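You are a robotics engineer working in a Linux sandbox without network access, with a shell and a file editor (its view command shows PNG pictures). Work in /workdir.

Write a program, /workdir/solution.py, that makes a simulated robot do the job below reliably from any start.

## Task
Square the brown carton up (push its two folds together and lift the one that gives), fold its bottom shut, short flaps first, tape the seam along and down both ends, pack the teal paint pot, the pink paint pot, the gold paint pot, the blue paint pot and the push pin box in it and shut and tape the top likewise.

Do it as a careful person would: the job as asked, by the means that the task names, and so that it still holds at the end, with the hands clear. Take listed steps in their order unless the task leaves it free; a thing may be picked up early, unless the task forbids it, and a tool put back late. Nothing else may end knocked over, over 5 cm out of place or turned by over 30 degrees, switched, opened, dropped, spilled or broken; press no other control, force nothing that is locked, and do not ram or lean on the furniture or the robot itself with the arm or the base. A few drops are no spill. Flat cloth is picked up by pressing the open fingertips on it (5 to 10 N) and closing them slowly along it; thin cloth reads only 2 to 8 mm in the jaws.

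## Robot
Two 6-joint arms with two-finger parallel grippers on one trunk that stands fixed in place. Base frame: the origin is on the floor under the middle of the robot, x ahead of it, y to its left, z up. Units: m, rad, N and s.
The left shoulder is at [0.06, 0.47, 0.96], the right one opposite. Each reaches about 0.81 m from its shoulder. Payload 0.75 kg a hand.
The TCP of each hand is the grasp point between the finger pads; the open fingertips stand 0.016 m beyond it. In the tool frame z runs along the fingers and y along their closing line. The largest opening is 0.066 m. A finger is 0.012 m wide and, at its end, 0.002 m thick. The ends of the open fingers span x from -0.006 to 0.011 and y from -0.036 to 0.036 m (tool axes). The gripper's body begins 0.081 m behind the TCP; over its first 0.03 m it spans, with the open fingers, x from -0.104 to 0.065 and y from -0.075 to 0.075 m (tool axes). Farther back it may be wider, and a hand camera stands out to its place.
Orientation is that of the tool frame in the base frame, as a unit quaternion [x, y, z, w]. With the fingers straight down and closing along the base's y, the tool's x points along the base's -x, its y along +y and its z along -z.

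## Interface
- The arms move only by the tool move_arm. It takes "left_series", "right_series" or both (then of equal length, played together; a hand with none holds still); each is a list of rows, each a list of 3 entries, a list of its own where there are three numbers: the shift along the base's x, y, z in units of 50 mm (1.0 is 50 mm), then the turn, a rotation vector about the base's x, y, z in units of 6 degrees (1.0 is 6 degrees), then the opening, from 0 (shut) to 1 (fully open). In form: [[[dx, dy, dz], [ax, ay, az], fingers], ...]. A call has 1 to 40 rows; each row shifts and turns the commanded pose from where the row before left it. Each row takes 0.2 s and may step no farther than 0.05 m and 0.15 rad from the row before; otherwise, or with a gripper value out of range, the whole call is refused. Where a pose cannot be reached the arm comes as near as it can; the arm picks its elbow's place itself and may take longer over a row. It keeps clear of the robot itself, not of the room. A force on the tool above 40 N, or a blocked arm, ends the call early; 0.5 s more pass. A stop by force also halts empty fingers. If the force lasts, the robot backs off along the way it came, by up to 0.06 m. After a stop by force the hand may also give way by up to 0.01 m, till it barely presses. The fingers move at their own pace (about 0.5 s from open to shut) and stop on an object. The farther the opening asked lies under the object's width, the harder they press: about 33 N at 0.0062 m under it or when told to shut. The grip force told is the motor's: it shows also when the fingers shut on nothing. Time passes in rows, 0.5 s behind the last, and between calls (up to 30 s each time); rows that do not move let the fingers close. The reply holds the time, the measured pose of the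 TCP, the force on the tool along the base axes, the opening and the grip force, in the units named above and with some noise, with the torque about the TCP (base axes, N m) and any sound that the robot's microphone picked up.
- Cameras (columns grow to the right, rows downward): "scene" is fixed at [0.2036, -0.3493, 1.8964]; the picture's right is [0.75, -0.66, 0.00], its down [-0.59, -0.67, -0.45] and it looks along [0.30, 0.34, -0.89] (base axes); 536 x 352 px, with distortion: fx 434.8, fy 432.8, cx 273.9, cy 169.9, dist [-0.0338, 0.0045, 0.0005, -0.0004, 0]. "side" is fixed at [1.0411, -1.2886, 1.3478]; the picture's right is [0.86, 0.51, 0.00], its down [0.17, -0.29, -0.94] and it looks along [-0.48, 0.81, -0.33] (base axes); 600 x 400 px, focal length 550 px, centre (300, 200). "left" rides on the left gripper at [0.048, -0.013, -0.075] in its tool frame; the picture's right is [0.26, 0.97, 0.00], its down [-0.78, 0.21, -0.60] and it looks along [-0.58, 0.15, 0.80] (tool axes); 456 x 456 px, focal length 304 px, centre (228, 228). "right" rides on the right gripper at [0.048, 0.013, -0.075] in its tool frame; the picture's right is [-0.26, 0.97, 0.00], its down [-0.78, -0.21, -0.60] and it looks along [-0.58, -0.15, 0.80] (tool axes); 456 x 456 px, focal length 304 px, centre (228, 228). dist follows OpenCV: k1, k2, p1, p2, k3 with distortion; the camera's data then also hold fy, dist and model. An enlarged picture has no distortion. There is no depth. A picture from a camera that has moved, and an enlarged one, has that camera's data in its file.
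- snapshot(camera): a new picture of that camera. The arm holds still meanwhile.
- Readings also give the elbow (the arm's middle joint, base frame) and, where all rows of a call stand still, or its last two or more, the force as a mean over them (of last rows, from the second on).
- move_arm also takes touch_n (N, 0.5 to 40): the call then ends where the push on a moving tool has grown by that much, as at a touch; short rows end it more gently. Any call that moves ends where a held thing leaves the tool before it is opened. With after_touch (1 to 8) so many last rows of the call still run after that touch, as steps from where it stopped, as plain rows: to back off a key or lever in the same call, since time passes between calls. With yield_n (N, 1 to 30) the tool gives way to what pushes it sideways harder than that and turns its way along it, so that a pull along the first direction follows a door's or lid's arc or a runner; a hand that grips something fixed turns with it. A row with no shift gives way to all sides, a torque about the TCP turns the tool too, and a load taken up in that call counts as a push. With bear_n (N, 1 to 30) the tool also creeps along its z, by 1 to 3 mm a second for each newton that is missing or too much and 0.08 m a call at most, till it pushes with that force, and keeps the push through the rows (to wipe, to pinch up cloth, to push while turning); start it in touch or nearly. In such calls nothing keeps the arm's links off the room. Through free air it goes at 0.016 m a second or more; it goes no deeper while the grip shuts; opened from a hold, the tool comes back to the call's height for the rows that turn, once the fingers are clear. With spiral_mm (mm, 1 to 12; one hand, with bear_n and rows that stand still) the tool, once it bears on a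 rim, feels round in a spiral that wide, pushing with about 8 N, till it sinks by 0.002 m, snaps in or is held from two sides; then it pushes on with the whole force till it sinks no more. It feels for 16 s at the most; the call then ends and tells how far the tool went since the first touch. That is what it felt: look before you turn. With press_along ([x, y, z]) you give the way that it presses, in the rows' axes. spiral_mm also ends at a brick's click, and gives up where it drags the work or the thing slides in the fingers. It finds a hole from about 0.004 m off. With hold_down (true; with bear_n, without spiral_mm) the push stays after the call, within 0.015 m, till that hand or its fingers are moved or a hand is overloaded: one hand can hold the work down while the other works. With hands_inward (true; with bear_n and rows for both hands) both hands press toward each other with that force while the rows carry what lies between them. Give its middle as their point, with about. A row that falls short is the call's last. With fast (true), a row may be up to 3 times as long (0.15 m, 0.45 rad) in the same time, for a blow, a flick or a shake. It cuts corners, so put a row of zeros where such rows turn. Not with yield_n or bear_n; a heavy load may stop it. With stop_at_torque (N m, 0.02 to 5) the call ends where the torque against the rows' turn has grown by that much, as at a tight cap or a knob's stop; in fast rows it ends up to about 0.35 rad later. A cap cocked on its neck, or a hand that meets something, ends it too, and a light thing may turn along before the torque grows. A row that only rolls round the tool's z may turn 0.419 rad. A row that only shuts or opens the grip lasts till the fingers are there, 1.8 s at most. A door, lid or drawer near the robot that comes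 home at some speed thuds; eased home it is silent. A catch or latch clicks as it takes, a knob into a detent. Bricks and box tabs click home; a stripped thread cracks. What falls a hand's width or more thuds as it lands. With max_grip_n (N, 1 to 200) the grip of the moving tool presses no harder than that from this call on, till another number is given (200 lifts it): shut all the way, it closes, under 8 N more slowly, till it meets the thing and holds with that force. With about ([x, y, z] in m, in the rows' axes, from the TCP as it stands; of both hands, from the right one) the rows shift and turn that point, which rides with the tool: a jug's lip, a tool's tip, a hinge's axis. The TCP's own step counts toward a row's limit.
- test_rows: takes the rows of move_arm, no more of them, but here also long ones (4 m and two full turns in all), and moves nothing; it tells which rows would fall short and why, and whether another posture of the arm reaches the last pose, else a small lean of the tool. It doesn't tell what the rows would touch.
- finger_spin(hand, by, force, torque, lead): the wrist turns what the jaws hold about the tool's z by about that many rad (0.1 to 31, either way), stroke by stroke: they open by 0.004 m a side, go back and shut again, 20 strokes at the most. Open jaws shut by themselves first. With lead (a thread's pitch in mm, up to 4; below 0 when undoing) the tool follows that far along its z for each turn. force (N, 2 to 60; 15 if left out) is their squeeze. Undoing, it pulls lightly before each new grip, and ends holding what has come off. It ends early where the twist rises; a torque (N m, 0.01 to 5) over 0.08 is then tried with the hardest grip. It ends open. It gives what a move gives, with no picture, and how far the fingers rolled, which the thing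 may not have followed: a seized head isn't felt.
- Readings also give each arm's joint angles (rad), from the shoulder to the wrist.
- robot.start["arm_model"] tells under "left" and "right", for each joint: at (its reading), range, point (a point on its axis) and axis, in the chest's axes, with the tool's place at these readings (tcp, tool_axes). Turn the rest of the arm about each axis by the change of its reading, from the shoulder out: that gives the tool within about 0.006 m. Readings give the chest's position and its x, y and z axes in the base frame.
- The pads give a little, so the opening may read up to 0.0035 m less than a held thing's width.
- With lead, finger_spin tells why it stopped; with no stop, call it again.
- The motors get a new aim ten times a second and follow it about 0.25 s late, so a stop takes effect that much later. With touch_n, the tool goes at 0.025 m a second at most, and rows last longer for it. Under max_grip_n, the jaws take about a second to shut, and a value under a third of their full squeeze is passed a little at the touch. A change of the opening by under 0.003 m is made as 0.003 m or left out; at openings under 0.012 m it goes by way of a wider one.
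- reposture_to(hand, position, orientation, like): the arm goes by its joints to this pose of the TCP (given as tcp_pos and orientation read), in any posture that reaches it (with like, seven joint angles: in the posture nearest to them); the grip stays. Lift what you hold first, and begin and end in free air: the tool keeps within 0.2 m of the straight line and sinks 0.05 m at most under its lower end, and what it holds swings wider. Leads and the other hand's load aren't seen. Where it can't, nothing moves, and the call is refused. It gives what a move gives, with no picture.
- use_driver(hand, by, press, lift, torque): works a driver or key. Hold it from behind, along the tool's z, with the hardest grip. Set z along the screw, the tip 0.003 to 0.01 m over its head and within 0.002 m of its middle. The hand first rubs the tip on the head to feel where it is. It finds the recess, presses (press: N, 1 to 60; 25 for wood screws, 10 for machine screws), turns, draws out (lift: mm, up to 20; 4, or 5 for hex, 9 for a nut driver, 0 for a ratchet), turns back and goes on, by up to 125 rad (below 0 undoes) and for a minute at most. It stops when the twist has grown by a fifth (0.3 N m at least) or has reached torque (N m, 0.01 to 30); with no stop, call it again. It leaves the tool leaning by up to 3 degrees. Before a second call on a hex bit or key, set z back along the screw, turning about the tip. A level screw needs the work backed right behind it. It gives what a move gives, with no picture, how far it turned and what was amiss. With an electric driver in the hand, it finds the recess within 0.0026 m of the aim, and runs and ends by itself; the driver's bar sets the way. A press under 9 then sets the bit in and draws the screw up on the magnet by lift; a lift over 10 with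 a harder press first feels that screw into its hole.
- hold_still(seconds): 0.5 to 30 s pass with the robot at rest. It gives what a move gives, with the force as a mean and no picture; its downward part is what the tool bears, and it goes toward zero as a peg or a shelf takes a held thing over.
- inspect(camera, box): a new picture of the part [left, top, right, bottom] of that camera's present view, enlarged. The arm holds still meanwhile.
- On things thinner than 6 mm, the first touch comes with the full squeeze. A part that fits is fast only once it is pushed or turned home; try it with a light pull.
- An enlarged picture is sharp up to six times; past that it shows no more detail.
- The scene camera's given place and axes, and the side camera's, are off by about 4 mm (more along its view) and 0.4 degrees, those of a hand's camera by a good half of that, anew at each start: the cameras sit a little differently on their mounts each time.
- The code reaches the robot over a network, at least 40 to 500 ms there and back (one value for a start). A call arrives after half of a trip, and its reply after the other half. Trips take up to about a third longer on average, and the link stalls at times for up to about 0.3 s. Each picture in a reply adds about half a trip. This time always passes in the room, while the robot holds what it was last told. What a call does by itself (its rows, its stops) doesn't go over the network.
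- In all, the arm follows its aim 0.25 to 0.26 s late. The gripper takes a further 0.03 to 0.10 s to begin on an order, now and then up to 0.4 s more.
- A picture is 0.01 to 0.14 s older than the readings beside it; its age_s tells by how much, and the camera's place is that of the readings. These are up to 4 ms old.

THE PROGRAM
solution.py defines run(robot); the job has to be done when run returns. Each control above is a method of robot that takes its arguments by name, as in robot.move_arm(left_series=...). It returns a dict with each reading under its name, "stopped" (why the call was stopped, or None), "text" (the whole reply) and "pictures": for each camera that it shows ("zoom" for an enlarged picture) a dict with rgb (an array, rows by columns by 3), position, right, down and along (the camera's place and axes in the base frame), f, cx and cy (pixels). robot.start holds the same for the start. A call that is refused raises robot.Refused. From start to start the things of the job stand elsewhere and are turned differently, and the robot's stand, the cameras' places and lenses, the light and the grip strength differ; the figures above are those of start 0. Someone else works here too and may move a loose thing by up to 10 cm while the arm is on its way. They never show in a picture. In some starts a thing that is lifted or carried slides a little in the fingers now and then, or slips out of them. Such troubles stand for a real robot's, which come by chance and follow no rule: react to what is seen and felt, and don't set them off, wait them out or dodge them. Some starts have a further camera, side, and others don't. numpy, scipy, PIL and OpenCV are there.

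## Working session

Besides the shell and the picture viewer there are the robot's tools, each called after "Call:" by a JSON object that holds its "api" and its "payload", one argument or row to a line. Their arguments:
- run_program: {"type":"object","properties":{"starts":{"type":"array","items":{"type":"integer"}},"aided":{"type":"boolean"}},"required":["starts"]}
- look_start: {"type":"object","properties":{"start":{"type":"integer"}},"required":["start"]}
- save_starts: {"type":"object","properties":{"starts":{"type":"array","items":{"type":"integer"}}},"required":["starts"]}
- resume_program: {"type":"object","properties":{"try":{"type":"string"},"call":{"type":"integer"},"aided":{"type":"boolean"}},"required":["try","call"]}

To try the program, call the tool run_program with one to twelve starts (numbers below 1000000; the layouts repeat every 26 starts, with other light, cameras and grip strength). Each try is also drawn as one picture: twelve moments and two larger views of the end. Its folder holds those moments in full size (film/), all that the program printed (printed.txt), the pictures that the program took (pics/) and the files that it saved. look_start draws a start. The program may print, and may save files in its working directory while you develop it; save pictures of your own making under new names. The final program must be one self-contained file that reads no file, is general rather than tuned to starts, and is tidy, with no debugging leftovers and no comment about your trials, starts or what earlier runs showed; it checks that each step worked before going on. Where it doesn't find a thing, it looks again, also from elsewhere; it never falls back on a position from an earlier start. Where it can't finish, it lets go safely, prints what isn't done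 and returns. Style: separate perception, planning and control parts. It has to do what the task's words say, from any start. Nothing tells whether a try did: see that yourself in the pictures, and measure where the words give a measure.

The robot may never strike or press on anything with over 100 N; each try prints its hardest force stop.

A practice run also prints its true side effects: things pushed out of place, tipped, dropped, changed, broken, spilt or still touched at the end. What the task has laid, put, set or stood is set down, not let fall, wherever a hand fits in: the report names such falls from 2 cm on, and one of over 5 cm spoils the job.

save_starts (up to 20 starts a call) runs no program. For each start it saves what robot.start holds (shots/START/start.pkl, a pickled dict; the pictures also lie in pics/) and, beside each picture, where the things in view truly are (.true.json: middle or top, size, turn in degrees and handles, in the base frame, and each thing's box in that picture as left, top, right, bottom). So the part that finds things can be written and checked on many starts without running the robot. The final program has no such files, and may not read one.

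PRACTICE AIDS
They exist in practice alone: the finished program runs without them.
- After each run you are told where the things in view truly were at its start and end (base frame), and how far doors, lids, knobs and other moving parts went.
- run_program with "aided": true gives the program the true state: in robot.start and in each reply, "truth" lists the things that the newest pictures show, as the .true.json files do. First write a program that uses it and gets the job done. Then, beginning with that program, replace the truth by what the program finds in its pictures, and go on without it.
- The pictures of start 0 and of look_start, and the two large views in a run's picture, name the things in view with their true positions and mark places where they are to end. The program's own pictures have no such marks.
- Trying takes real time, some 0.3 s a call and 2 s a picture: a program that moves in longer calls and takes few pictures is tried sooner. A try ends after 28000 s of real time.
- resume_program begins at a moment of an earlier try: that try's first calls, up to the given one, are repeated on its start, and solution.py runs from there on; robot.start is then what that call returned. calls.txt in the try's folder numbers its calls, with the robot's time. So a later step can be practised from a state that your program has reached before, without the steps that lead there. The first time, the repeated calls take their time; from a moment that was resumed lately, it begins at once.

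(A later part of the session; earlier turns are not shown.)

```bash
cd /workdir; cat src/h_worker.py src/i_items.py
```

```text
# ======================================================================================
# Control: getting about, and keeping track of things
# ======================================================================================

TURNS = {CARTON: degrees(-60, 61, 5), GUN: degrees(-180, 180, 10), LEAFLET: degrees(-12, 13, 3), PINS: degrees(-90, 90, 12)}
TABLE_MIDDLE, TABLE_REACH = (0.53, 0.0), (0.31, 0.68)


class Worker:
    """Moves the arms clear of what is known, and keeps that knowledge up to date."""

    def __init__(self, robot):
        self.rig, self.world = Rig(robot), World()
        self.left, self.right = self.arms = self.rig.left, self.rig.right

    @property
    def carton(self):
        return self.world[CARTON]

    def around(self, *without):
        """The boxes of all that stands about, which leaves out what the hands hold."""
        return self.world.boxes(*without, *(arm.held for arm in self.arms))

    def room(self, arm, opening=None, touching=(), without=(), beside=None):
        """What an arm has to keep clear of; `beside` are the balls of the other arm, unless that is to be left out."""
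        return Room(arm.linkage, max(arm.opening, arm.width) if opening is None else opening,
                    self.around(*without), beside, arm.load, touching)

    def plan(self, arm, ways, opening=None, touching=(), without=(), beside=None, least=0.003, rolls=EITHER_ROLL):
        """The best of some ways for an arm."""
        way = best_way(self.room(arm, opening, touching, without, beside), ways, arm.goal, least, rolls)
        if way is None:
            raise NoWay(f"the {arm.hand} hand has no way to go")
        return way

    def plan_both(self, ways, openings, touching=(), without=(), rolls=EITHER_ROLL):
        """The best ways for the two arms to follow together; `ways(hand)` gives those to choose from."""
        rooms = [self.room(arm, opening, touching, without) for arm, opening in zip(self.arms, np.broadcast_to(openings, 2))]
        pair = best_pair(rooms, [ways(hand) for hand in HANDS], [arm.goal for arm in self.arms], rolls=rolls)
        if pair is None:
            raise NoWay("the two hands have no ways to go together")
        return dict(zip(self.arms, pair))

    def travel(self, arm, goal, opening=None):
        """Takes an arm through free air to joint readings or to a pose."""
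        goal = arm.linkage.joints([goal])[0] if isinstance(goal, Pose) else goal
        if opening is not None:
            arm.opening = opening
        way = Route(self.room(arm, beside=self.rig.other(arm).balls), arm.goal, goal).find()
        track = [a + (b - a) * (1 - math.cos(t)) / 2 for a, b in zip(way, way[1:])
                 for t in np.linspace(0, np.pi, int(np.abs((b - a) * (1.3, 1.3, 1.3, 1, 1, 0.8)).max() / 0.08) + 4)[1:]]
        arm.bias = np.zeros(6)
        self.rig.play({arm: track}, {arm: NO_PUSH})

    def park(self, *arms):
        for arm in arms or self.arms:
            goal = arm.linkage.joints([Pose((0.3, math.copysign(0.62, SHOULDER[arm.hand][1]), 1.05), tool_axes(-UP, EY))])[0]
            if np.abs(goal - arm.goal).max() > 0.05:
                self.travel(arm, goal)

    def glance(self, arm, point, distance=0.3, lean=0.4, axis=-UP, seed=0):
        """A view of a point from the nearest fit place of a hand's camera, or None."""
        q = viewpoints(self.room(arm, FULL_OPENING, beside=self.rig.other(arm).balls), arm.mount, point, distance, 300, lean, axis, seed)
        if not len(q):
            return None
        self.travel(arm, q[Route.span(q, arm.goal).argmin()], FULL_OPENING)
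        return self.rig.hand_view(arm)

    def spot(self, view, name, middle=TABLE_MIDDLE, reach=TABLE_REACH):
        """Looks for a thing, lying as it was delivered, in a view. Gives whether it was found."""
        thing, match = locate(view, as_delivered(name, self.world.table), middle, reach, TURNS.get(name, (0,)))
        if match > (0.5 if name in (CARTON, LEAFLET) + POTS else 0.35):
            thing, fit = measure([view], thing, self.around(name), thing.slips(0.008, 0.08))
            if fit.share > 0.45 or name == LEAFLET:
                self.world.put(thing)
                return True
        return False

    def search(self, name):
        """Finds a thing with the scene camera, or else with the hands' cameras from above several parts of the table."""
        if self.spot(self.rig.scene_view(), name):
            return
        side = self.world[name].pose.p[1] if name in self.world.things else -1 if name in (GUN,) + POTS[2:] else 1
        places = [vec(x, y, self.world.table) for x in (0.42, 0.62) for y in (-0.45, -0.18, 0.18, 0.45)]
        for place in sorted(places, key=lambda p: abs(p[1] - np.clip(side, -0.45, 0.45))):
            arm = self.left if place[1] > 0 else self.right
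            view = self.glance(arm, place, 0.42, 0.25)
            if view is not None and self.spot(view, name, place[:2], (0.25, 0.25)):
                return
        raise Trouble(f"the {name} cannot be found")

    def survey(self):
        """Finds the carton, learns the arms' and cameras' errors on it, then finds everything else."""
        self.spot(self.rig.scene_view(), LEAFLET, (0.68, 0), (0.14, 0.3))
        self.rig.anchor()
        self.park()
        self.rig.gains.clear()
        for attempt in range(3):
            self.search(CARTON)
            if self.learn_errors(attempt):
                break
        else:
            raise Trouble("the cameras do not agree on the carton's place")
        view = self.rig.scene_view()
        self.spot(view, LEAFLET, (0.68, 0), (0.14, 0.3))
        for name in [name for name in ITEMS + (GUN,) if not self.spot(view, name)]:
            self.search(name)

    def learn_errors(self, seed):
        carton, shots = self.world[CARTON], []
        for arm in self.arms:
            room = self.room(arm)
            places = viewpoints(room, arm.mount, carton.pose.p, 0.375, 600, seed=seed)
            places = places[room.balls(places)[0][..., 2].min(1) > self.world.table + 0.11]
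            for q in spread_out(places, 5, arm.goal):
                self.travel(arm, q)
                shots.append((self.rig.hand_view(arm), arm.hand, arm.q, arm.mount))
            self.park(arm)
        (carton, table, scene_error, linkages), fit = calibrate(carton, self.world.table, self.rig.scene_view(carton.pose.p, 0.3), shots)
        print(f"calibrated: {fit.share:.0%} of {fit.seen} edge points agree")
        if fit.share < 0.75:
            return False
        self.world.table, self.rig.scene_error = table, scene_error
        self.world.put(carton)
        for arm in self.arms:
            arm.linkage = linkages[arm.hand]
        return True

    def recognise(self, views, guesses, reach, corner=0.0, flaps=None):
        """Fits a thing to views, as the best of some guesses, else sought within a reach of them. Gives whether it was found."""
        name = guesses[0].name
        for seeking in (False, True):
            if seeking:
                turns = degrees(-40, 41, 10) if name not in POTS else (0,)
                guesses = [max((locate(view, guess, guess.pose.p[:2], (reach, reach), turns) for view in views), key=lambda found: found[1])[0]
                           for guess in guesses]
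            fits = [measure(views, guess, self.around(name), guess.slips(0.008, 0.08), corner, flaps) for guess in guesses]
            thing, fit = max(fits, key=lambda found: found[1].share)
            if fit.share > (0.6 if name == CARTON else 0.5) and fit.seen > 12:
                self.world.put(thing)
                return True
        return False

    def look_again(self, name, *arms, corner=0.0, flaps=None, or_else=()):
        """Measures a thing anew with some hands' cameras from where they are, and finds it again if it has gone.

        `corner` and `flaps` tell how far these may have changed on the carton; `or_else` are other states it may be in.
        """
        guesses, views = [self.world[name], *or_else], [self.rig.hand_view(arm) for arm in arms]
        place = guesses[0].pose.p
        if name == CARTON or not arms:
            views.append(self.rig.scene_view(place, 0.3))
        if self.recognise(views, guesses, 0.14, corner, flaps):
            return self.world[name]
        self.park()
        if not self.recognise([self.rig.scene_view(place, 0.4)], guesses, 0.14, corner, flaps):
            if name == CARTON:
                raise Trouble("the carton is not as it should be")
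            self.search(name)
        return self.world[name]

    def look_round(self):
        """Notes which of the small things on the table have been moved."""
        view = self.rig.scene_view()
        for name in [name for name in ITEMS + (GUN,) if name not in self.world.packed]:
            if not self.recognise([view], [self.world[name]], 0.14) and bare_table(view, self.world[name].pose.p[None])[0]:
                self.search(name)

    def look_inside(self, arm, name):
        """Measures a thing in the carton from straight above."""
        for seed in range(3):
            view = self.glance(arm, self.carton.floor.p, 0.3 + 0.03 * seed, 0.08, seed=seed)
            if view is not None and self.recognise([view], [self.world[name]], 0.1):
                return
        raise Trouble(f"the {name} cannot be seen in the carton")

    def approach(self, name, plan, openings, **loose):
        """Brings hands to the beginnings of their ways to a thing, and gives the rest of these ways.

        `plan()` gives a way for each arm from what is known; it is asked again after a look from close by.
        """
        ways = plan()
        for _ in range(5):
            for (arm, way), opening in zip(ways.items(), np.broadcast_to(openings, 2)):
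                self.travel(arm, way[0], float(opening))
            self.look_again(name, *ways, **loose)
            ways = plan()
            if all(Route.span(arm.goal, arm.linkage.joints(way[:1])[0]) < 0.12 for arm, way in ways.items()):
                self.rig.follow({arm: way[:1] for arm, way in ways.items()})
                self.rig.settle(*ways)
                return {arm: way[1:] for arm, way in ways.items()}
        raise Trouble(f"the {name} does not keep its place")


# ======================================================================================
# Control: handling the pots and the pin box
# ======================================================================================

ITEM_GRIP = 25


class Handler(Worker):
    """Takes, carries and sets down the things that are to be packed."""

    def persist(self, what, done, attempt, tries=3):
        """Makes attempts at a step until it is done."""
        for _ in range(tries):
            if done():
                return
            try:
                attempt()
            except Trouble as trouble:
                print(f"trouble with {what}: {trouble}")
                self.back_off()
        if not done():
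            raise Trouble(f"{what} did not work")

    def back_off(self):
        """Sets down what is held, lets go of all else and takes the hands away."""
        self.rig.press({arm: NO_PUSH for arm in self.arms})
        lost = [arm.held for arm in self.arms if arm.held and not fits_in(arm.held, arm.width)]
        for arm in self.arms:
            if arm.held in lost:
                arm.unload()
            if not arm.held:
                self.rig.grip({arm: min(arm.width + 0.012, FULL_OPENING)})
                with contextlib.suppress(Trouble):
                    self.rig.follow({arm: [backed(arm.target, 0.05)]})
        for arm in self.arms:
            if arm.held:
                with contextlib.suppress(Trouble):
                    self.rig.shift(arm, UP * 0.04)
                self.put_back(arm)
        self.park()
        for name in lost:
            self.look_again(name)

    def arm_for(self, name):
        return self.left if self.world[name].pose.p[1] > -0.03 else self.right

    def take(self, arm, name, grip):
        """Goes from above a thing to the pose `grip` and shuts the fingers on it."""
        self.rig.follow({arm: [grip]}, 0.012)
        self.rig.settle(arm)
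        self.rig.grip({arm: 0}, ITEM_GRIP)
        hold = arm.pose.inverse() @ self.world[name].pose
        arm.take_up(name, hold.shifted(-EY * hold.p[1]))
        arm.check_hold()

    def look_at_load(self, arm):
        """Measures how a thing lies in a hand."""
        arm.check_hold()
        thing = Thing(arm.held, arm.pose @ arm.hold)
        thing, fit = measure([self.rig.hand_view(arm)], thing, [], thing.slips_in(arm.pose, 0.005, 0.1))
        if fit.share > 0.5:
            arm.take_up(arm.held, arm.pose.inverse() @ thing.pose)

    def release(self, arm, opening, height):
        """Opens the fingers, and notes that what they held now stands at a height."""
        arm.check_hold()
        pose = arm.pose @ arm.hold
        self.world.put(Thing(arm.held, Pose.on_level(*pose.p[:2], height, pose.yaw)))
        self.rig.grip({arm: opening})
        arm.unload()

    def spots_for(self, arm, name, view, keep_clear):
        """Free spots for a thing, nearest to its last place on the table first."""
        thing = self.world[name]
        spots = free_spots(thing, arm.hand, self.around(name)[2:], keep_clear)
        return spots[bare_table(view, spots) | (np.linalg.norm(spots - thing.pose.p, axis=1) < 0.06)]

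    def put_back(self, arm):
        """Sets what a hand holds down on the table."""
        spots = self.spots_for(arm, arm.held, self.rig.scene_view(), WORK_SPACE)
        above, down, clear = self.plan(arm, setting_ways(spots[:12], arm.hold), FULL_OPENING, ["table"], rolls=AS_GIVEN)
        self.travel(arm, above)
        self.rig.follow({arm: [down]}, 0.008, pushes={arm: -UP * 1.5})
        self.release(arm, FULL_OPENING, self.world.table)
        self.rig.follow({arm: [clear]}, pushes={arm: NO_PUSH})

    def shift_item(self, name, keep_clear):
        """Carries a thing, just clear of the table, to the nearest free spot outside some boxes."""
        arm, view = self.arm_for(name), self.rig.scene_view()

        def plan():
            thing, others, spots = self.world[name], self.around(name)[2:], self.spots_for(arm, name, view, keep_clear)
            room = self.room(arm, FULL_OPENING, ["table"], [name])
            for lean in degrees(0, 61, 12):
                down = best_way(room.carrying(NO_LOAD), grasp_ways(thing, lean), arm.goal)
                if down:
                    load = filling(thing.changed(down[-1].inverse() @ thing.pose).boxes())
                    away = best_way(room.carrying(load), shifting_ways(thing, down[-1], spots, others), arm.goal, rolls=AS_GIVEN)
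                    if away:
                        return {arm: down + away}
            raise Trouble(f"the {name} cannot be moved")

        grip, lifted, over, end, clear = self.approach(name, plan, FULL_OPENING)[arm]
        self.take(arm, name, grip)
        self.rig.follow({arm: [lifted, over, end]})
        self.release(arm, FULL_OPENING, self.world.table)
        self.rig.follow({arm: [clear]})
        self.look_again(name, arm)

    def clear_space(self, keep_clear):
        """Sets aside all things that stand on the table within some boxes."""
        def outside(name):
            return name in self.world.packed or Boxes(keep_clear).distance(self.world[name].pose.p + UP * 0.02).min() > 0.03

        self.park()
        self.look_round()
        for name in sorted(ITEMS, key=lambda name: -abs(self.world[name].pose.p[1])):
            self.persist(f"setting the {name} aside", lambda: outside(name), lambda: self.shift_item(name, keep_clear), 4)
```

```bash
cd /workdir; cat tools/w.sh; tools/w.sh 128_start5 385 448 210; sed -n 1,219p src/e_planning.py
```

```text
#!/bin/bash
# w.sh run from to [width] [pattern to drop]
awk -v a=$2 -v b=$3 '{n=substr($1,2)+0} n>=a && n<=b' /workdir/runs/$1*/log.txt | grep -v -E "${5:-measure}" | sed 's/ *heard: rip.*/ rip/; s/ | TRUE.*//' | awk '{if ($2=="rip") printf "r "; else print}' | cut -c1-${4:-130}
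#387 done: turning the carton over cpu 3
#387 == checkpoint over
#387 > fold_pair  
#399      drive 1.4 [0.0, 0.0] TRUE bB=90 fB=90 lW=89 rW=89 [0.398, -0.077, 0.79]
#400      drive 3.5 [0.0, 0.0] TRUE bB=90 bT=-3 fB=90 fT=-3 lW=89 rW=89 [0.397, -0.079, 0.79]
#403      drive 2.9 [3.4, 2.7] TRUE bB=90 bT=-13 fB=90 fT=-12 lW=89 rW=89 [0.394, -0.082, 0.79]
#404      drive 2.9 [3.4, 2.7] TRUE bB=90 bT=-22 fB=90 fT=-18 lW=89 rW=89 [0.394, -0.082, 0.79]
#405      drive 2.5 [3.4, 2.7] TRUE bB=90 bT=-32 fB=90 fT=-28 lW=89 rW=89 [0.392, -0.083, 0.79]
#407      drive 1.9 [5.4, 4.4] TRUE bB=90 bT=-46 fB=90 fT=-38 lW=89 rW=89 [0.392, -0.083, 0.79]
#412 > put_in teal paint pot
#422 hold 22.4 -0.7 32.2 93.0 -120.6 -25.9 49.4 1
#447 trouble with packing the teal paint pot: the carton does not keep its place
#447 > back_off 


# ======================================================================================
# Planning: where an arm may go
# ======================================================================================

def between(start, end, step=0.02, step_angle=0.1):
    """Poses on the straight way from one pose (left out) to another."""
    gap = start.gap_to(end)
    count = max(1, math.ceil(max(np.linalg.norm(gap[:3]) / step, np.linalg.norm(gap[3:]) / step_angle) - 1e-6))
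    return [start.moved(gap * (i + 1) / count) for i in range(count)]


def through(poses, step=0.02, step_angle=0.1):
    """Poses on the straight ways through a row of poses."""
    return [poses[0]] + [p for a, b in zip(poses, poses[1:]) for p in between(a, b, step, step_angle)]


def ball_gap(one, other):
    """The least distance between two sets of balls (middles, radii); the middles may have leading axes."""
    squares = ((one[0] ** 2).sum(-1)[..., :, None] + (other[0] ** 2).sum(-1)[..., None, :]
               - 2 * one[0] @ np.swapaxes(other[0], -1, -2))
    return (np.sqrt(np.maximum(squares, 0)) - one[1][:, None] - other[1]).min((-1, -2))


class World:
    """What is known of the table and the things on it."""

    def __init__(self):
        self.table, self.things, self.packed = USUAL_TABLE, {}, set()

    def __getitem__(self, name):
        return self.things[name]

    def put(self, thing):
        """Notes where a thing is. What is packed goes along with the carton."""
        for name in self.packed if thing.name == CARTON else ():
            self.things[name] = self[name].changed(thing.pose @ self[CARTON].pose.inverse() @ self[name].pose)
        self.things[thing.name] = thing
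        return thing

    def boxes(self, *without):
        table = Box.between("table", Pose(), (0.1, -1, self.table - 0.2), (1.2, 1, self.table))
        return [DECK, table] + [box for name, thing in self.things.items() if name not in without
                                for box in thing.boxes() if box.name not in without]


class Room:
    """What one arm, with its opening and its load, has to keep clear of.

    The fingers and the load may meet the boxes whose names are in `touching`.
    """

    def __init__(self, linkage, opening, boxes, other_arm=None, load=NO_LOAD, touching=()):
        self.linkage, self.opening, self.load, self.other_arm = linkage, opening, load, other_arm
        self.boxes = Boxes(boxes)
        self.touched = np.array([box.name in touching for box in self.boxes.list], bool)

    def carrying(self, load):
        room = copy.copy(self)
        room.load = load
        return room

    def balls(self, q):
        return self.linkage.balls(q, self.opening, self.load)

    def clearance(self, q):
        """The least gap at each set of joint readings."""
        middles, radii = self.balls(q)
        gaps = self.boxes.distance(middles) - radii[:, None]
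        gaps[..., :FINGER_BALLS + len(self.load), self.touched] = np.inf
        least = gaps.min((-1, -2))
        hand, upper = FINGER_BALLS + len(self.load) + len(PALM_BALLS), len(UPPER_ARM_BALLS)
        least = np.minimum(least, ball_gap((middles[..., :hand, :], radii[:hand]), (middles[..., -upper:, :], radii[-upper:])))
        if self.other_arm is not None:
            least = np.minimum(least, ball_gap((middles, radii), self.other_arm) - 0.005)
        return least


class Route:
    """A search for a clear way between two sets of joint angles."""

    WEIGHT = vec(1.0, 1.0, 0.8, 0.45, 0.45, 0.3)

    def __init__(self, room, start, goal, margin=0.035):
        self.room, self.start, self.goal, self.margin = room, start, goal, margin
        self.ends = [(q, float(room.clearance(q)) - 0.002) for q in (start, goal)]
        self.random = np.random.default_rng(0)

    @staticmethod
    def span(a, b):
        return np.linalg.norm((a - b) * Route.WEIGHT, axis=-1)

    def is_clear(self, a, b):
        """Near the two ends less than the full margin will do, as they may lie close to things."""
        q = np.linspace(a, b, int(self.span(a, b) / 0.035) + 2)
        needed = np.minimum.reduce([np.full(len(q), self.margin)] + [gap + 0.06 * self.span(q, end) for end, gap in self.ends])
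        return all(np.all(self.room.clearance(q[k::3]) >= needed[k::3]) for k in range(min(3, len(q))))

    def find(self):
        if self.is_clear(self.start, self.goal):
            return [self.start, self.goal]
        trees = [[(self.start, None)], [(self.goal, None)]]
        low = np.maximum(np.minimum(self.start, self.goal) - 0.7, SAFE_LOW)
        high = np.minimum(np.maximum(self.start, self.goal) + 0.7, SAFE_HIGH)
        for attempt in range(1500):
            growing, waiting = trees[attempt % 2], trees[1 - attempt % 2]
            if not self.grow(growing, self.random.uniform(low, high), self.random.uniform(0.08, 0.5)):
                continue
            if self.grow(waiting, growing[-1][0], np.inf):
                return self.shortened(self.branch(trees[0])[::-1] + self.branch(trees[1])[1:])
        raise Trouble("no clear way for the arm")

    def grow(self, tree, toward, longest):
        spans = self.span(np.array([q for q, _ in tree]), toward)
        near = int(spans.argmin())
        q = tree[near][0] + (toward - tree[near][0]) * min(1, longest / max(spans[near], 1e-9))
        clear = self.is_clear(tree[near][0], q)
        if clear:
            tree.append((q, near))
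        return clear

    @staticmethod
    def branch(tree):
        out, at = [], len(tree) - 1
        while at is not None:
            out.append(tree[at][0])
            at = tree[at][1]
        return out

    def shortened(self, way):
        for _ in range(2):
            way = [way[0]] + [q for a, b in zip(way, way[1:]) for q in np.linspace(a, b, 4)[1:]]
            short, at = [way[0]], 0
            while at < len(way) - 1:
                at = next((k for k in range(len(way) - 1, at + 1, -1) if self.is_clear(way[at], way[k])), at + 1)
                short.append(way[at])
            way = short[::-1]
        return way


AS_GIVEN = (Pose(),)
EITHER_ROLL = (Pose(-EX * 0.003), Pose(EX * 0.003, turn_about(2, np.pi)))    # the fingertips lie a little off the TCP


def ranked_ways(room, ways, start, least, rolls, count):
    """Of some ways (cost, poses), those that the arm can follow with most room at least cost: (score, poses), best first.

    Each is tried with each roll of the tool; one that begins near the joint readings `start` is preferred.
    """
    ranked = []
    for (cost, poses), roll in itertools.product(sorted(ways, key=lambda way: way[0]), rolls):
        bar = ranked[-1][0] if len(ranked) == count else -np.inf
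        if 2 - cost <= bar:
            break
        way = [pose @ roll for pose in poses]
        q = room.linkage.track(way)
        if q is not None:
            q = room.linkage.track(through(way, 0.025, 0.2))
        if q is None:
            continue
        score = min(joint_margin(q).min() / 0.25, 1) - cost - (0 if start is None else 0.15 * min(Route.span(start, q[0]), 1))
        gap = -np.inf
        if score + min(room.clearance(q[-1:])[0] / 0.02, 1) > bar:
            gap = room.clearance(q).min()
        if gap >= least:
            ranked = sorted(ranked + [(score + min(gap / 0.02, 1), way)], key=lambda entry: -entry[0])[:count]
    return ranked


def best_way(room, ways, start, least=0.003, rolls=EITHER_ROLL):
    return next((way for _, way in ranked_ways(room, ways, start, least, rolls, 1)), None)


def best_pair(rooms, ways, starts, least=0.003, rolls=EITHER_ROLL):
    """Like best_way, for two arms that follow their ways together and have to keep apart."""
    options = [[(score, way, room.balls(room.linkage.joints(way))) for score, way in ranked_ways(room, own, start, least, rolls, 64)]
               for room, own, start in zip(rooms, ways, starts)]
    best, top = None, -np.inf
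    for one, other in itertools.product(*options):
        gap = ball_gap(one[2], other[2]).min() if one[0] + other[0] + 1 > top else -np.inf
        if gap > 0.012 and one[0] + other[0] + min(gap / 0.03, 1) > top:
            best, top = (one[1], other[1]), one[0] + other[0] + min(gap / 0.03, 1)
    return best


def filling(boxes):
    """Balls (x, y, z, radius) that fill boxes."""
    balls = []
    for box in boxes:
        radius = np.clip(box.half.min(), 0.008, 0.014)
        inset = np.maximum(box.half - radius, 0)
        points = np.array(list(itertools.product(*(np.linspace(-h, h, math.ceil(h / radius * 0.9) + 1) for h in inset))))
        if box.drum:
            points[:, :2] /= np.maximum(np.linalg.norm(points[:, :2], axis=1, keepdims=True) / inset[0], 1)
        balls += [(*point, radius) for point in box.pose(points)]
    return np.array(balls)


def viewpoints(room, mount, point, distance, count, lean=0.55, axis=-UP, seed=0):
    """Joint readings, drawn at random, at which a hand's camera has a point well in view."""
    random = np.random.default_rng(seed)
    poses = []
    for _ in range(count):
        aside = random.normal(size=3)
        along = unit(axis + (aside - axis * (aside @ axis)) * lean)
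        camera = Pose(point - along * distance * random.uniform(0.88, 1.12), tool_axes(along, random.normal(size=3)) @ turn((-0.33, 0, 0)))
        poses.append(camera @ mount.inverse())
    q = room.linkage.joints(poses)
    q = q[joint_margin(q) > 0.08]
    return q[room.clearance(q) > 0.04] if len(q) else q


def spread_out(q, count, start):
    """So many of the joint readings, as unlike each other as can be, in a short order from the start."""
    chosen = [q[np.abs(q[:, 3]).argmax()]]
    while len(chosen) < count:
        chosen.append(q[np.min([np.linalg.norm((q - c) * (2, 1, 1, 1, 1, 0.4), axis=1) for c in chosen], 0).argmax()])
    return min(itertools.permutations(chosen), key=lambda order: np.abs(np.diff([start, *order], axis=0)).max(1).sum())
```

```bash
cd /workdir; cat src/f_steps.py
```

```text
# ======================================================================================
# Planning: the hands' ways for each step
# ======================================================================================

FLAT_PLACE = (0.445, 0.10, rad(-96))        # x, y and yaw of the carton while it is squared,
STAND_PLACE = (0.42, -0.02, rad(-90))       # while it is stood up,
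FOLD_PLACE = (0.405, -0.02, rad(-58))       # while its short flaps are folded,
WORK_PLACE = (0.422, -0.052, rad(-32))      # while it is shut and taped,
PACK_PLACE = (0.39, 0.0, 0.0)               # and while it is packed
WORK_SPACE = [cuboid((0.2, -0.21, 0), (0.62, 0.27, 1)), cuboid((0.38, -0.275, 0), (0.52, 0.34, 1)),
              cuboid((0.2, -0.31, 0), (0.39, 0, 1)), drum(*WORK_PLACE[:2], 0.2, 0, 1)]
SQUARING = np.radians([2, 8, 16, 28, 42, 56, 70, 86])
HUNG_CORNER = rad(35)
ROLLED = rad(58)
FOLD_OPENING, RAISE_OPENING, PINCH_OPENING, ROLL_OPENING = 0.046, 0.056, 0.04, 0.03


def leaning(toward, angle):
    """The way down, leant toward a level direction."""
    return -UP * math.cos(angle) + toward * math.sin(angle)


def fingertips(point, axes):
    """The tool's pose with the middle of its fingertips at a point."""
    return Pose(point - axes[:, 2] * FINGERTIP, axes)


def backed(pose, by):
    return pose.shifted(-pose.R[:, 2] * by)


def pokes(leans=(0, 15, 30)):
    """Orientations of the tool for pressing down with shut fingers, each with its cost."""
    for lean in leans:
        for azimuth, roll in itertools.product(degrees(0, 360, 45) if lean else (0,), degrees(0, 180, 45)):
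            yield lean / 60, tool_axes(leaning(heading(azimuth), rad(lean)), heading(roll))


def grasp(thing, lean, azimuth):
    """The tool's pose at the sides of a pot or the pin box, with the fingers leant toward an azimuth."""
    height = 0.029 if thing.name == PINS else 0.034
    return Pose(thing.pose.p + UP * height, tool_axes(leaning(heading(azimuth), lean), heading(azimuth + np.pi / 2)))


def grasp_ways(thing, lean):
    for azimuth in thing.pose.yaw + (np.radians((-90, 90)) if thing.name == PINS else degrees(0, 360, 15)):
        grip = grasp(thing, lean, azimuth)
        yield 0, [backed(grip, 0.075), grip]


def free_spots(thing, hand, obstacles, keep_clear):
    """Places on the table, nearest first, where a thing is out of the way and can be taken from straight above."""
    spots = level_grid((0.33, -0.62), (0.62, 0.62), thing.pose.p[2], 0.025).reshape(-1, 3)
    middles = spots + UP * 0.02
    reach = np.linalg.norm((spots - SHOULDER[hand])[:, :2], axis=1)
    spots = spots[(reach < 0.56) & (Boxes(obstacles).distance(middles).min(1) > 0.075)
                  & (Boxes(keep_clear).distance(middles).min(1) > 0.05)]
    return spots[np.linalg.norm(spots - thing.pose.p, axis=1).argsort()]


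def shifting_ways(thing, grip, spots, obstacles):
    """Ways to carry a thing from where it is gripped to one of some spots: just clear of the table where they are free."""
    lines = thing.pose.p + UP * 0.02 + (spots - thing.pose.p) * np.linspace(0.2, 1, 12)[:, None, None]
    free = Boxes(obstacles).distance(lines).min((0, 2)) > 0.04
    for lift, chosen in ((0.009, spots[free][:25]), (0.048, spots[:10])):
        for spot, angle in itertools.product(chosen, np.radians((0, -35, 35, -70, 70))):
            end = grip.turned(UP * angle, thing.pose.p).shifted(spot - thing.pose.p)
            cost = np.linalg.norm(spot - thing.pose.p) * 4 + abs(angle) / 4 + lift * 30
            yield cost, [grip.shifted(UP * lift), end.shifted(UP * lift), end, backed(end, 0.06)]


def setting_ways(spots, hold):
    """Ways to set a held thing down on one of some spots."""
    for (rank, spot), yaw in itertools.product(enumerate(spots), degrees(0, 360, 30)):
        down = Pose.on_level(*spot, yaw) @ hold.inverse()
        yield rank / 12, [down.shifted(UP * 0.06), down, backed(down, 0.06)]


def sliding_ways(carton, goal, hand):
    """Ways to press on the flat carton and to take it along to its goal."""
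    start = carton.wall_frame("front")
    spot = vec(-0.055 if hand == "left" else 0.2, BOARD, 0)
    gap = start.gap_to(goal.wall_frame("front"))
    for cost, axes in pokes():
        poses = [fingertips(start.moved(gap * share)(spot), axes) for share in np.linspace(0, 1, 5)]
        yield cost, [poses[0].shifted(UP * 0.1)] + poses + [poses[-1].shifted(UP * 0.05)]


def fold_way(carton, hand, slant):
    """A hand's way at its fold of the flat carton: above it, beside it, then against it at each angle of SQUARING."""
    front = carton.wall_frame("front")
    across, foot = front.R[:, 0], front.p - UP * BOARD
    inward, poses = across if hand == "left" else -across, []
    for corner in SQUARING:
        if hand == "left":
            tilt, fold = max(rad(11), corner - rad(38)), foot - across * (HALF_LENGTH + BOARD * math.sin(corner))
        else:
            tilt, fold = slant, foot + across * (HALF_LENGTH + 0.151 * math.cos(corner) + BOARD * math.sin(corner))
            fold = fold + UP * max(0.151 * math.sin(corner) - 0.008, 0)
        tip = fold - inward * 0.006 * math.cos(tilt) + UP * 0.006 * math.sin(tilt)
        poses.append(fingertips(tip, tool_axes(leaning(inward, tilt), np.cross(UP, inward))))
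    beside = poses[0].shifted(-inward * 0.008)
    return [beside.shifted(UP * 0.09), beside] + poses


def raising_ways(carton):
    """Ways to pinch the lying carton's upper bottom flap, to let the carton hang level and to stand it up."""
    flap = carton.flap_frame("back", BOTTOM, 0)
    hung = standing_carton(*STAND_PLACE, carton.wall_frame("front").p[2] - BOARD, HUNG_CORNER).flap_frame("back", BOTTOM, 0)
    for pitch, yaw in itertools.product((38, 42, 46, 50), (20, 28, 36)):
        grip = Pose((0.03, 0, 0.054), turn_about(1, -rad(yaw)) @ tool_axes(-UP, EY))
        pinch = (flap @ grip).turned(flap.R[:, 0] * rad(pitch))
        end, inward = hung @ grip, hung.R[:, 1]
        lift = UP * 0.17 + level(end.p - pinch.p) * 0.4
        yield pitch / 30 + yaw / 150, [backed(pinch, 0.05), pinch, (flap @ grip).shifted(lift),
                                       end.shifted(UP * 0.05 + inward * 0.035), end.shifted(UP * 0.016 + inward * 0.035), end, backed(end, 0.07)]


def carried(carton, place, bends):
    """The carton's states as it is lifted, bent to some corner angles, carried to a place (x, y, yaw) and set down."""
    states = [carton] + [carton.changed(corner=corner) for corner in bends]
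    shift, angle = level(vec(*place) - carton.pose.p), wrap(2 * (place[2] - carton.pose.yaw)) / 2
    states += [states[-1].slid(*(shift * share)[:2], angle * share) for share in np.linspace(0, 1, int(abs(angle) / 0.2) + 2)[1:]]
    return [carton] + [state.changed(state.pose.shifted(UP * 0.012)) for state in states] + states[-1:]


def wall_for(carton, walls, hand):
    """Of two opposite walls, the one on a hand's side."""
    return max(walls, key=lambda wall: carton.wall_frame(wall).p[1] * SHOULDER[hand][1])


def steering_ways(cartons, wall):
    """Ways to pinch a wall's upper flap, to hold it upright and to lead the carton through a row of states."""
    end = cartons[0].upper_end
    for lean, aside in itertools.product((0, 12, -12, 24, -24), (0, -0.04, 0.04) if wall in LONG_WALLS else (0,)):
        grip = Pose((aside, 0, end * 0.057), turn_about(1, rad(lean)) @ tool_axes(-UP * end, EY))
        poses = [carton.flap_frame(wall, end, 0) @ grip for carton in cartons]
        pinch = Pose(cartons[0].flap_frame(wall, end)((aside, 0, end * 0.063)) - UP * 0.006, poses[0].R)
        yield abs(lean) / 50 + abs(aside) * 5, [pinch.shifted(UP * 0.07), pinch] + poses + [poses[-1].shifted(UP * 0.055)]


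def folding_angles(carton, walls, farthest):
    """The angles through which some upper flaps are pushed, from well before they are met."""
    side = np.sign(farthest)
    first = side * (min(side * carton.flaps[wall, carton.upper_end] for wall in walls) - rad(22))
    return np.linspace(first, farthest, int(abs(farthest - first) / 0.21) + 2)


def folding_ways(carton, wall, angles):
    """Ways for shut fingertips to push an upper flap through some angles, inward or outward; they begin above it."""
    end, side = carton.upper_end, np.sign(angles[-1] - angles[0])
    leans = (26, 12, 40) if side > 0 else (12, 0)
    levers = np.interp(angles, np.radians((0, 45, 90, 140)), (0.063, 0.06, 0.052, 0.042))
    along, inward = carton.flap_frame(wall, end, 0).R.T[:2]
    flaps = [carton.flap_frame(wall, end, angle) for angle in angles]
    for lean, skew, roll in itertools.product(leans, (0, -8, 8, -16, 16, -28, 28), degrees(0, 180, 22.5)):
        poses = []
        for angle, flap, lever in zip(angles, flaps, levers):
            fingers = unit(leaning(inward, min(rad(lean), rad(156) - angle)) + along * math.tan(rad(skew)))
            axes = tool_axes(fingers, along) @ turn_about(2, roll)
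            stand_off = BOARD / 2 + np.abs(flap.R[:, 1] @ axes) @ (0.006, 0.002, 0)
            poses.append(fingertips(flap((0, -side * stand_off, end * lever)), axes))
        yield abs(lean - leans[0]) / 60 + abs(skew) / 70, [poses[0].shifted(UP * 0.06)] + poses


def folding_pushes(carton, wall, angles):
    """The ways to push on a flap at each angle: across it, and toward its hinge too, which keeps the carton down."""
    end, side = carton.upper_end, np.sign(angles[-1] - angles[0])
    return [carton.flap_frame(wall, end, angle).R @ (0, side, -0.6 * end * max(math.cos(angle), 0)) for angle in angles]


def rolling_ways(carton, wall, angles):
    """Ways for the left hand to pinch an upper long flap by its near end, to roll it through some angles and to leave it."""
    end, upright = carton.upper_end, carton.wall_frame(wall)
    near = np.sign(upright.R[:, 0] @ (SHOULDER["left"] - upright.p))
    for lean in (70, 65, 75, 60):
        fingers = -vec(near * math.sin(rad(lean)), 0, end * math.cos(rad(lean)))
        poses = [carton.flap_frame(wall, end, angle) @ Pose((near * 0.086, 0, end * 0.052), tool_axes(fingers, EY)) for angle in angles]
        yield abs(lean - 70) / 40, [backed(poses[0], 0.055)] + poses + [backed(poses[-1], 0.05)]


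def holding_ways(carton, wall, steps):
    """Ways for open fingers to hold both short flaps down near a long wall for so many steps, and to leave them."""
    along, inward = carton.wall_frame(wall).R.T[:2]
    point = carton.pose.p - inward * 0.027 + UP * (SHORT_HINGE - 0.010)
    for lean, roll in itertools.product((0, -5, 5, -10), (0, -7, 7, -14, 14)):
        down = fingertips(point, tool_axes(leaning(inward, rad(lean)), along) @ turn_about(2, rad(roll)))
        yield abs(lean) / 40 + abs(roll) / 25, [backed(down, 0.075)] + [down] * steps + [backed(down, 0.075)]


def overturned(carton, table, sense):
    """The carton's states as it is slid straight, lifted, rolled over about the line through its long walls and set down."""
    straight = carton.slid(*(STAND_PLACE[:2] - carton.pose.p[:2]), wrap(2 * (PACK_PLACE[2] - carton.pose.yaw)) / 2).pose
    raised = Pose((*STAND_PLACE[:2], table + 0.185), straight.R)
    rolling = [raised.turned(raised.R[:, 1] * sense * angle) for angle in degrees(0, 181, 20)]
    down = Pose(upright_carton(*PACK_PLACE, table).pose.p, rolling[-1].R)
    return [carton.changed(pose) for pose in [carton.pose, straight] + rolling + [down.shifted(UP * 0.025), down]]


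def clamping_ways(cartons, wall):
    """Ways for the open fingertips to bear on a long wall through a row of states. Leant much, they would not lift it."""
    for sliding, landing, aside in itertools.product(np.radians((12, 24, 36)), np.radians((12, 16)), (0, 0.012, -0.012, 0.024, -0.024)):
        poses = []
        for carton in cartons:
            frame = carton.wall_frame(wall)
            lean = frame.R[2, 2] * (landing if frame.R[2, 2] < 0 else rad(8) if poses else sliding)
            tip = frame((aside, -BOARD - 0.006 * abs(math.sin(lean)), -0.01))
            poses.append(fingertips(tip, frame.R @ turn_about(0, -lean) @ tool_axes(EY, EX)))
        yield (sliding + 2 * landing) / 3 + 12 * abs(aside), [backed(poses[0], 0.035), backed(poses[0], 0.008)] + poses + [backed(poses[-1], 0.035)]


POT_CORNER = 0.074                  # how far from the carton's middle the pots are to stand, along its length


def entries(pose):
    """Poses above the open carton from which the tool may go straight to a pose within."""
    for slant in (0, 0.5, 1):
        way = UP + level(pose.R[:, 2] / pose.R[2, 2]) * slant
        yield pose.shifted(way * 0.19)


def packing_ways(carton, name, hold):
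    """Ways to lower a held thing into the carton: a pot toward a corner, the pin box into the middle."""
    if name == PINS:
        places = itertools.product((0,), (0, 0.012, -0.012, 0.024, -0.024), degrees(0, 360, 12))
    else:
        turns = np.radians((22, -22, 30, -30, 38, -38)) - math.atan2(hold.R[1, 1], hold.R[1, 0])
        places = itertools.product((0.036, -0.036, 0.041, -0.041), (0.033, -0.033), np.r_[turns, turns + np.pi])
    for (along, across, yaw), tilt in itertools.product(places, (0, 6, -6)):
        foot = carton.floor @ Pose.on_level(along, across, 0.025 * math.sin(rad(abs(tilt))), yaw)
        down = foot @ hold.inverse()
        down = down.turned(down.R[:, 1] * rad(tilt), foot.p)
        for above in entries(down):
            yield abs(tilt) / 6, [above, down]


def nudging_ways(carton, pot):
    """Ways for the shut fingers to go down beside a packed pot and, opening there, to push it on into its corner."""
    floor = carton.floor
    along = floor.inverse()(pot.pose.p)[0]
    outward = floor.R[:, 0] * np.sign(along)
    for lean, side in itertools.product(degrees(12, 37, 4), (1, -1)):
        grip = grasp(pot, lean, floor.yaw + side * np.pi / 2).shifted(-outward * abs(along))
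        start, end = grip.shifted(outward * min(abs(along) - 0.043, 0)), grip.shifted(outward * (POT_CORNER - 0.064))
        for above in entries(start):
            yield 0, [above, start, end, above]


GUN_GRIP, GUN_NOSE, GUN_CENTRE = vec(-0.052, -0.018, -0.014), vec(0.148, -0.018, -GUN_MIDDLE), vec(0.025, -0.01, 0)
GUN_TILT, GUN_OPENING, GUN_WEIGHT = rad(42), 0.054, 4.0
DEEP_GRIP = 0.021                   # a wider grip on the handle is a shallow one, in which the gun swivels
GUN_HOLD = Pose(GUN_GRIP - (0.003, 0, 0.005), turn_about(1, -GUN_TILT) @ np.diag([1, -1, -1])).inverse()
GUN_PUSHED = Pose().turned(np.radians((0, -2, 3)), GUN_GRIP)     # how it stays turned in the fingers after pressing on a wall
GUN_DROOP = Pose().turned(np.radians((0, -2, -5)), GUN_GRIP)     # how it sinks in them when it is held nearly level
HOLD_DOWN = 17.0


def on_its_nose(pose, angle):
    """The pose of the lying gun with its handle raised."""
    return pose.turned(pose.R[:, 1] * angle, pose(GUN_NOSE))


def raising_gun_ways(gun):
    """Ways to take the gun's handle from above and to raise it in an arc, the hand keeping its orientation."""
    for lean, pitch, yaw in itertools.product((0, 2, -2, 4, -4), (0, 6), (0, 3, -3, 6, -6, 9, -9)):
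        gripped = gun.pose.turned(UP * rad(yaw), gun.pose(GUN_GRIP))
        axes = gripped.R @ turn(np.radians((lean, pitch, 0))) @ np.diag([1, -1, -1])
        arc = [Pose(on_its_nose(gripped, angle)(GUN_GRIP), axes) for angle in np.linspace(0, GUN_TILT + rad(pitch), 8)]
        yield abs(lean) / 4 + pitch / 15 + abs(yaw) / 12, [arc[0].shifted(UP * 0.11)] + arc + [arc[-1].shifted(UP * 0.06)]


def lowering_gun_ways(place, hold):
    """The other way round, for the gun as it lies in the hand."""
    tool = hold.inverse()
    tilt, grip = math.asin(tool.R[0, 2]), vec(tool.p[0] - 0.004, tool.p[1], GUN_GRIP[2])
    for yaw, pitch in itertools.product((0, 3, -3, 6, -6, 10, -10, 15, -15), (0, 6)):
        lying, angle = place.turned(UP * rad(yaw)), tilt + rad(pitch)
        landing = on_its_nose(lying, angle) @ tool
        arc = [Pose(on_its_nose(lying, part)(grip), landing.R) for part in np.linspace(angle, rad(2), 8)[1:]]
        yield abs(yaw) / 15 + pitch / 15, [landing.shifted(UP * 0.07), landing] + arc + [arc[-1].shifted(UP * 0.11)]


class Seam:
    """The roller's way over the shut carton. A place on it is the length rolled from the middle toward the near end."""

    FLAT = HALF_LENGTH + BOARD
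    BEND = ROLLER_RADIUS * np.pi / 2
    WALL = FLAT + BEND
    START, LANDING, CAUGHT, TIP, END = -WALL - 0.055, 0.024 - FLAT, -0.05, FLAT - 0.015, WALL + 0.048

    def __init__(self, carton):
        yaw = WORK_PLACE[2] + wrap(2 * (carton.pose.yaw - WORK_PLACE[2])) / 2
        self.frame = Pose.on_level(*carton.pose.p + UP * (LONG_HINGE + BOARD / 2), yaw)

    def at(self, place):
        """The roller's middle, the way out of the carton and the way onward."""
        far, beyond = -np.sign(place), abs(place) - self.FLAT
        angle = far * np.clip(beyond / ROLLER_RADIUS, 0, np.pi / 2)
        outward, onward = vec(math.sin(angle), 0, math.cos(angle)), vec(-math.cos(angle), 0, math.sin(angle))
        touch = vec(far * min(abs(place), self.FLAT), 0, -max(beyond - self.BEND, 0))
        return self.frame(touch + outward * ROLLER_RADIUS), self.frame.R @ outward, self.frame.R @ onward

    def push(self, place):
        """The roller's push on the carton. It is lighter on the near end, where it pries the gun in the fingers."""
        return self.at(place)[1] * (-7.5 if place < self.FLAT else -5.0)

    def gun_at(self, place, off=0.0, pitch=None):
        """The gun's pose, so far off the carton. It hangs nose down as far as the near edge, where it is tipped back."""
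        if pitch is None:
            pitch = rad(np.interp(place, (-0.12, self.TIP, self.FLAT), (0, -8, -66)))
        middle, outward, _ = self.at(place)
        axes = self.frame.R @ turn_about(1, pitch) @ np.array([(0, 1, 0), (0, 0, -1), (-1, 0, 0)])
        return Pose(middle + outward * off - axes @ ROLLER, axes)

    def parting(self):
        """The gun's poses as it is tipped up and drawn away from the end of the tape, till that parts."""
        return [self.gun_at(self.END, 0.008 + 0.115 * share, rad(-66 + 45 * share)).shifted(UP * 0.05 * share)
                for share in np.linspace(0.125, 1, 8)]


def astride_ways(seam):
    """Ways for the open fingers to press both long flaps shut near the near end."""
    along, across, _ = seam.frame.R.T
    for lean, spot in itertools.product((25, 32, 18), (0.055, 0.065, 0.075)):
        down = fingertips(seam.frame((-spot, 0, 0)), tool_axes(leaning(along, rad(lean)), across))
        yield abs(lean - 25) / 40 + spot * 15, [down.shifted(UP * 0.075), down]


def side_hold_ways(seam):
    """Ways for the shut fingers to hold the carton down beside the tape."""
    along, across, _ = seam.frame.R.T
    for lean, skew, roll in itertools.product((40, 48, 32), (25, 0, 45), degrees(0, 180, 30)):
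        toward = along * math.sin(rad(skew)) - across * math.cos(rad(skew))
        down = fingertips(seam.frame((0, 0.06, 0.002)), tool_axes(leaning(toward, rad(lean)), along) @ turn_about(2, roll))
        yield abs(lean - 40) / 40 + abs(skew - 25) / 80, [down.shifted(UP * 0.05), down]
```

```bash
cd /workdir; awk '{n=substr($1,2)+0} n>=412 && n<=448' runs/128_start5/log.txt | cut -c1-230; ls runs/128_start5/pics | sed -n 1,5p; sed -n 420,450p runs/128_start5/calls.txt | cut -c1-200
```

```text
#412    measure share 0.79 of 393 EST corner 88.7 bT=-23 bB=90 fT=-18 fB=90 lB=90 rT=-2 rB=90 front 394.8 -84.7 791.0 yaw 180.0 | TRUE bB=90 bT=-21 fB=90 fT=-17 lW=89 rW=89 front ([0.395, -0.086, 0.79], -179.0, 90)
#412 > put_in teal paint pot | TRUE bB=90 bT=-21 fB=90 fT=-17 lW=89 rW=89
#415    measure share 0.53 of 38 EST teal paint pot 555.5 381.5 741.3 yaw 0.2 TRUE ([0.55, 0.382, 0.76], -72.0, 0, True)
#422    measure share 0.81 of 54 EST teal paint pot 399.0 10.6 932.3 yaw -135.2 TRUE ([0.399, 0.007, 0.954], 152.0, 1, True)
#422 hold 22.4 -0.7 32.2 93.0 -120.6 -25.9 49.4 1
#425    measure share 0.55 of 236 EST corner 88.7 bT=-23 bB=90 fT=-17 fB=90 lB=90 rT=-1 rB=90 front 395.8 -85.3 791.0 yaw -179.2 | TRUE bB=90 bT=-21 fT=-17 lB=90 lW=89 rW=89 front ([0.395, -0.086, 0.79], -179.0, 90)
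#425    measure share 0.56 of 237 EST corner 88.7 bT=-23 bB=90 fT=-17 fB=90 lB=90 rT=-1 rB=90 front 395.7 -85.4 791.0 yaw -179.2 | TRUE bB=90 bT=-21 fT=-17 lB=90 lW=89 rW=89 front ([0.395, -0.086, 0.79], -179.0, 90)
#427    measure share 0.96 of 172 EST corner 88.7 bT=-23 bB=90 fT=-18 fB=90 lB=90 rT=-2 rB=90 front 396.2 -85.4 791.0 yaw -179.2 | TRUE  front ([0.395, -0.086, 0.79], -179.0, 90)
#430    measure share 0.57 of 245 EST corner 88.7 bT=-22 bB=90 fT=-17 fB=90 lB=90 rT=-2 rB=90 front 395.4 -85.2 791.0 yaw -179.3 | TRUE bT=-21 fB=90 fT=-17 lB=90 lW=89 rW=89 front ([0.395, -0.086, 0.79], -179.0, 90)
#430    measure share 0.57 of 245 EST corner 88.7 bT=-22 bB=90 fT=-17 fB=90 lB=90 rT=-2 rB=90 front 395.3 -85.2 791.0 yaw -179.3 | TRUE bT=-21 fB=90 fT=-17 lB=90 lW=89 rW=89 front ([0.395, -0.086, 0.79], -179.0, 90)
#432    measure share 0.96 of 172 EST corner 88.7 bT=-22 bB=90 fT=-18 fB=90 lB=90 rT=-2 rB=90 front 395.9 -85.4 791.0 yaw -179.2 | TRUE  front ([0.395, -0.086, 0.79], -179.0, 90)
#435    measure share 0.57 of 244 EST corner 88.7 bT=-22 bB=90 fT=-17 fB=90 lB=90 rT=-2 rB=90 front 395.4 -85.2 791.0 yaw -179.3 | TRUE bT=-21 fB=90 fT=-17 lB=90 lW=89 rW=89 front ([0.395, -0.086, 0.79], -179.0, 90)
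#435    measure share 0.57 of 244 EST corner 88.7 bT=-22 bB=90 fT=-17 fB=90 lB=90 rT=-2 rB=90 front 395.4 -85.2 791.0 yaw -179.3 | TRUE bT=-21 fB=90 fT=-17 lB=90 lW=89 rW=89 front ([0.395, -0.086, 0.79], -179.0, 90)
#437    measure share 0.96 of 172 EST corner 88.7 bT=-22 bB=90 fT=-17 fB=90 lB=90 rT=-2 rB=90 front 395.9 -85.3 791.0 yaw -179.2 | TRUE  front ([0.395, -0.086, 0.79], -179.0, 90)
#440    measure share 0.57 of 244 EST corner 88.7 bT=-22 bB=90 fT=-17 fB=90 lB=90 rT=-2 rB=90 front 395.3 -85.3 791.0 yaw -179.3 | TRUE bT=-21 fB=90 fT=-17 lB=90 lW=89 rW=89 front ([0.395, -0.086, 0.79], -179.0, 90)
#440    measure share 0.57 of 244 EST corner 88.7 bT=-22 bB=90 fT=-17 fB=90 lB=90 rT=-2 rB=90 front 395.3 -85.3 791.0 yaw -179.3 | TRUE bT=-21 fB=90 fT=-17 lB=90 lW=89 rW=89 front ([0.395, -0.086, 0.79], -179.0, 90)
#442    measure share 0.96 of 172 EST corner 88.7 bT=-22 bB=90 fT=-18 fB=90 lB=90 rT=-3 rB=90 front 395.9 -85.4 791.0 yaw -179.2 | TRUE  front ([0.395, -0.086, 0.79], -179.0, 90)
#445    measure share 0.56 of 239 EST corner 88.7 bT=-22 bB=90 fT=-17 fB=90 lB=90 rT=-3 rB=90 front 395.4 -85.3 791.0 yaw -179.2 | TRUE bT=-21 fB=90 fT=-17 lB=90 lW=89 rW=89 front ([0.395, -0.086, 0.79], -179.0, 90)
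#445    measure share 0.56 of 239 EST corner 88.7 bT=-22 bB=90 fT=-17 fB=90 lB=90 rT=-2 rB=90 front 395.4 -85.3 791.0 yaw -179.2 | TRUE bT=-21 fB=90 fT=-17 lB=90 lW=89 rW=89 front ([0.395, -0.086, 0.79], -179.0, 90)
#447    measure share 0.96 of 172 EST corner 88.7 bT=-22 bB=90 fT=-17 fB=90 lB=90 rT=-3 rB=90 front 395.9 -85.3 791.0 yaw -179.2 | TRUE  front ([0.395, -0.086, 0.79], -179.0, 90)
#447 trouble with packing the teal paint pot: the carton does not keep its place
#447 > back_off  | TRUE 
000_left.json
000_left.png
000_right.json
000_right.png
000_scene.json
420 861.2 s move_arm
421 867.9 s move_arm
422 868.1 s snapshot
423 869.7 s move_arm
424 869.9 s snapshot
425 870.1 s inspect
426 877.1 s move_arm
427 877.3 s inspect
428 884.2 s move_arm
429 884.4 s snapshot
430 884.6 s inspect
431 892.1 s move_arm
432 892.3 s inspect
433 899.1 s move_arm
434 899.3 s snapshot
435 899.6 s inspect
436 907.1 s move_arm
437 907.2 s inspect
438 914.1 s move_arm
439 914.3 s snapshot
440 914.5 s inspect
441 922.0 s move_arm
442 922.1 s inspect
443 929.0 s move_arm
444 929.1 s snapshot
445 929.4 s inspect
446 936.9 s move_arm
447 937.1 s inspect
448 938.9 s move_arm
449 940.2 s move_arm
450 941.7 s move_arm
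```

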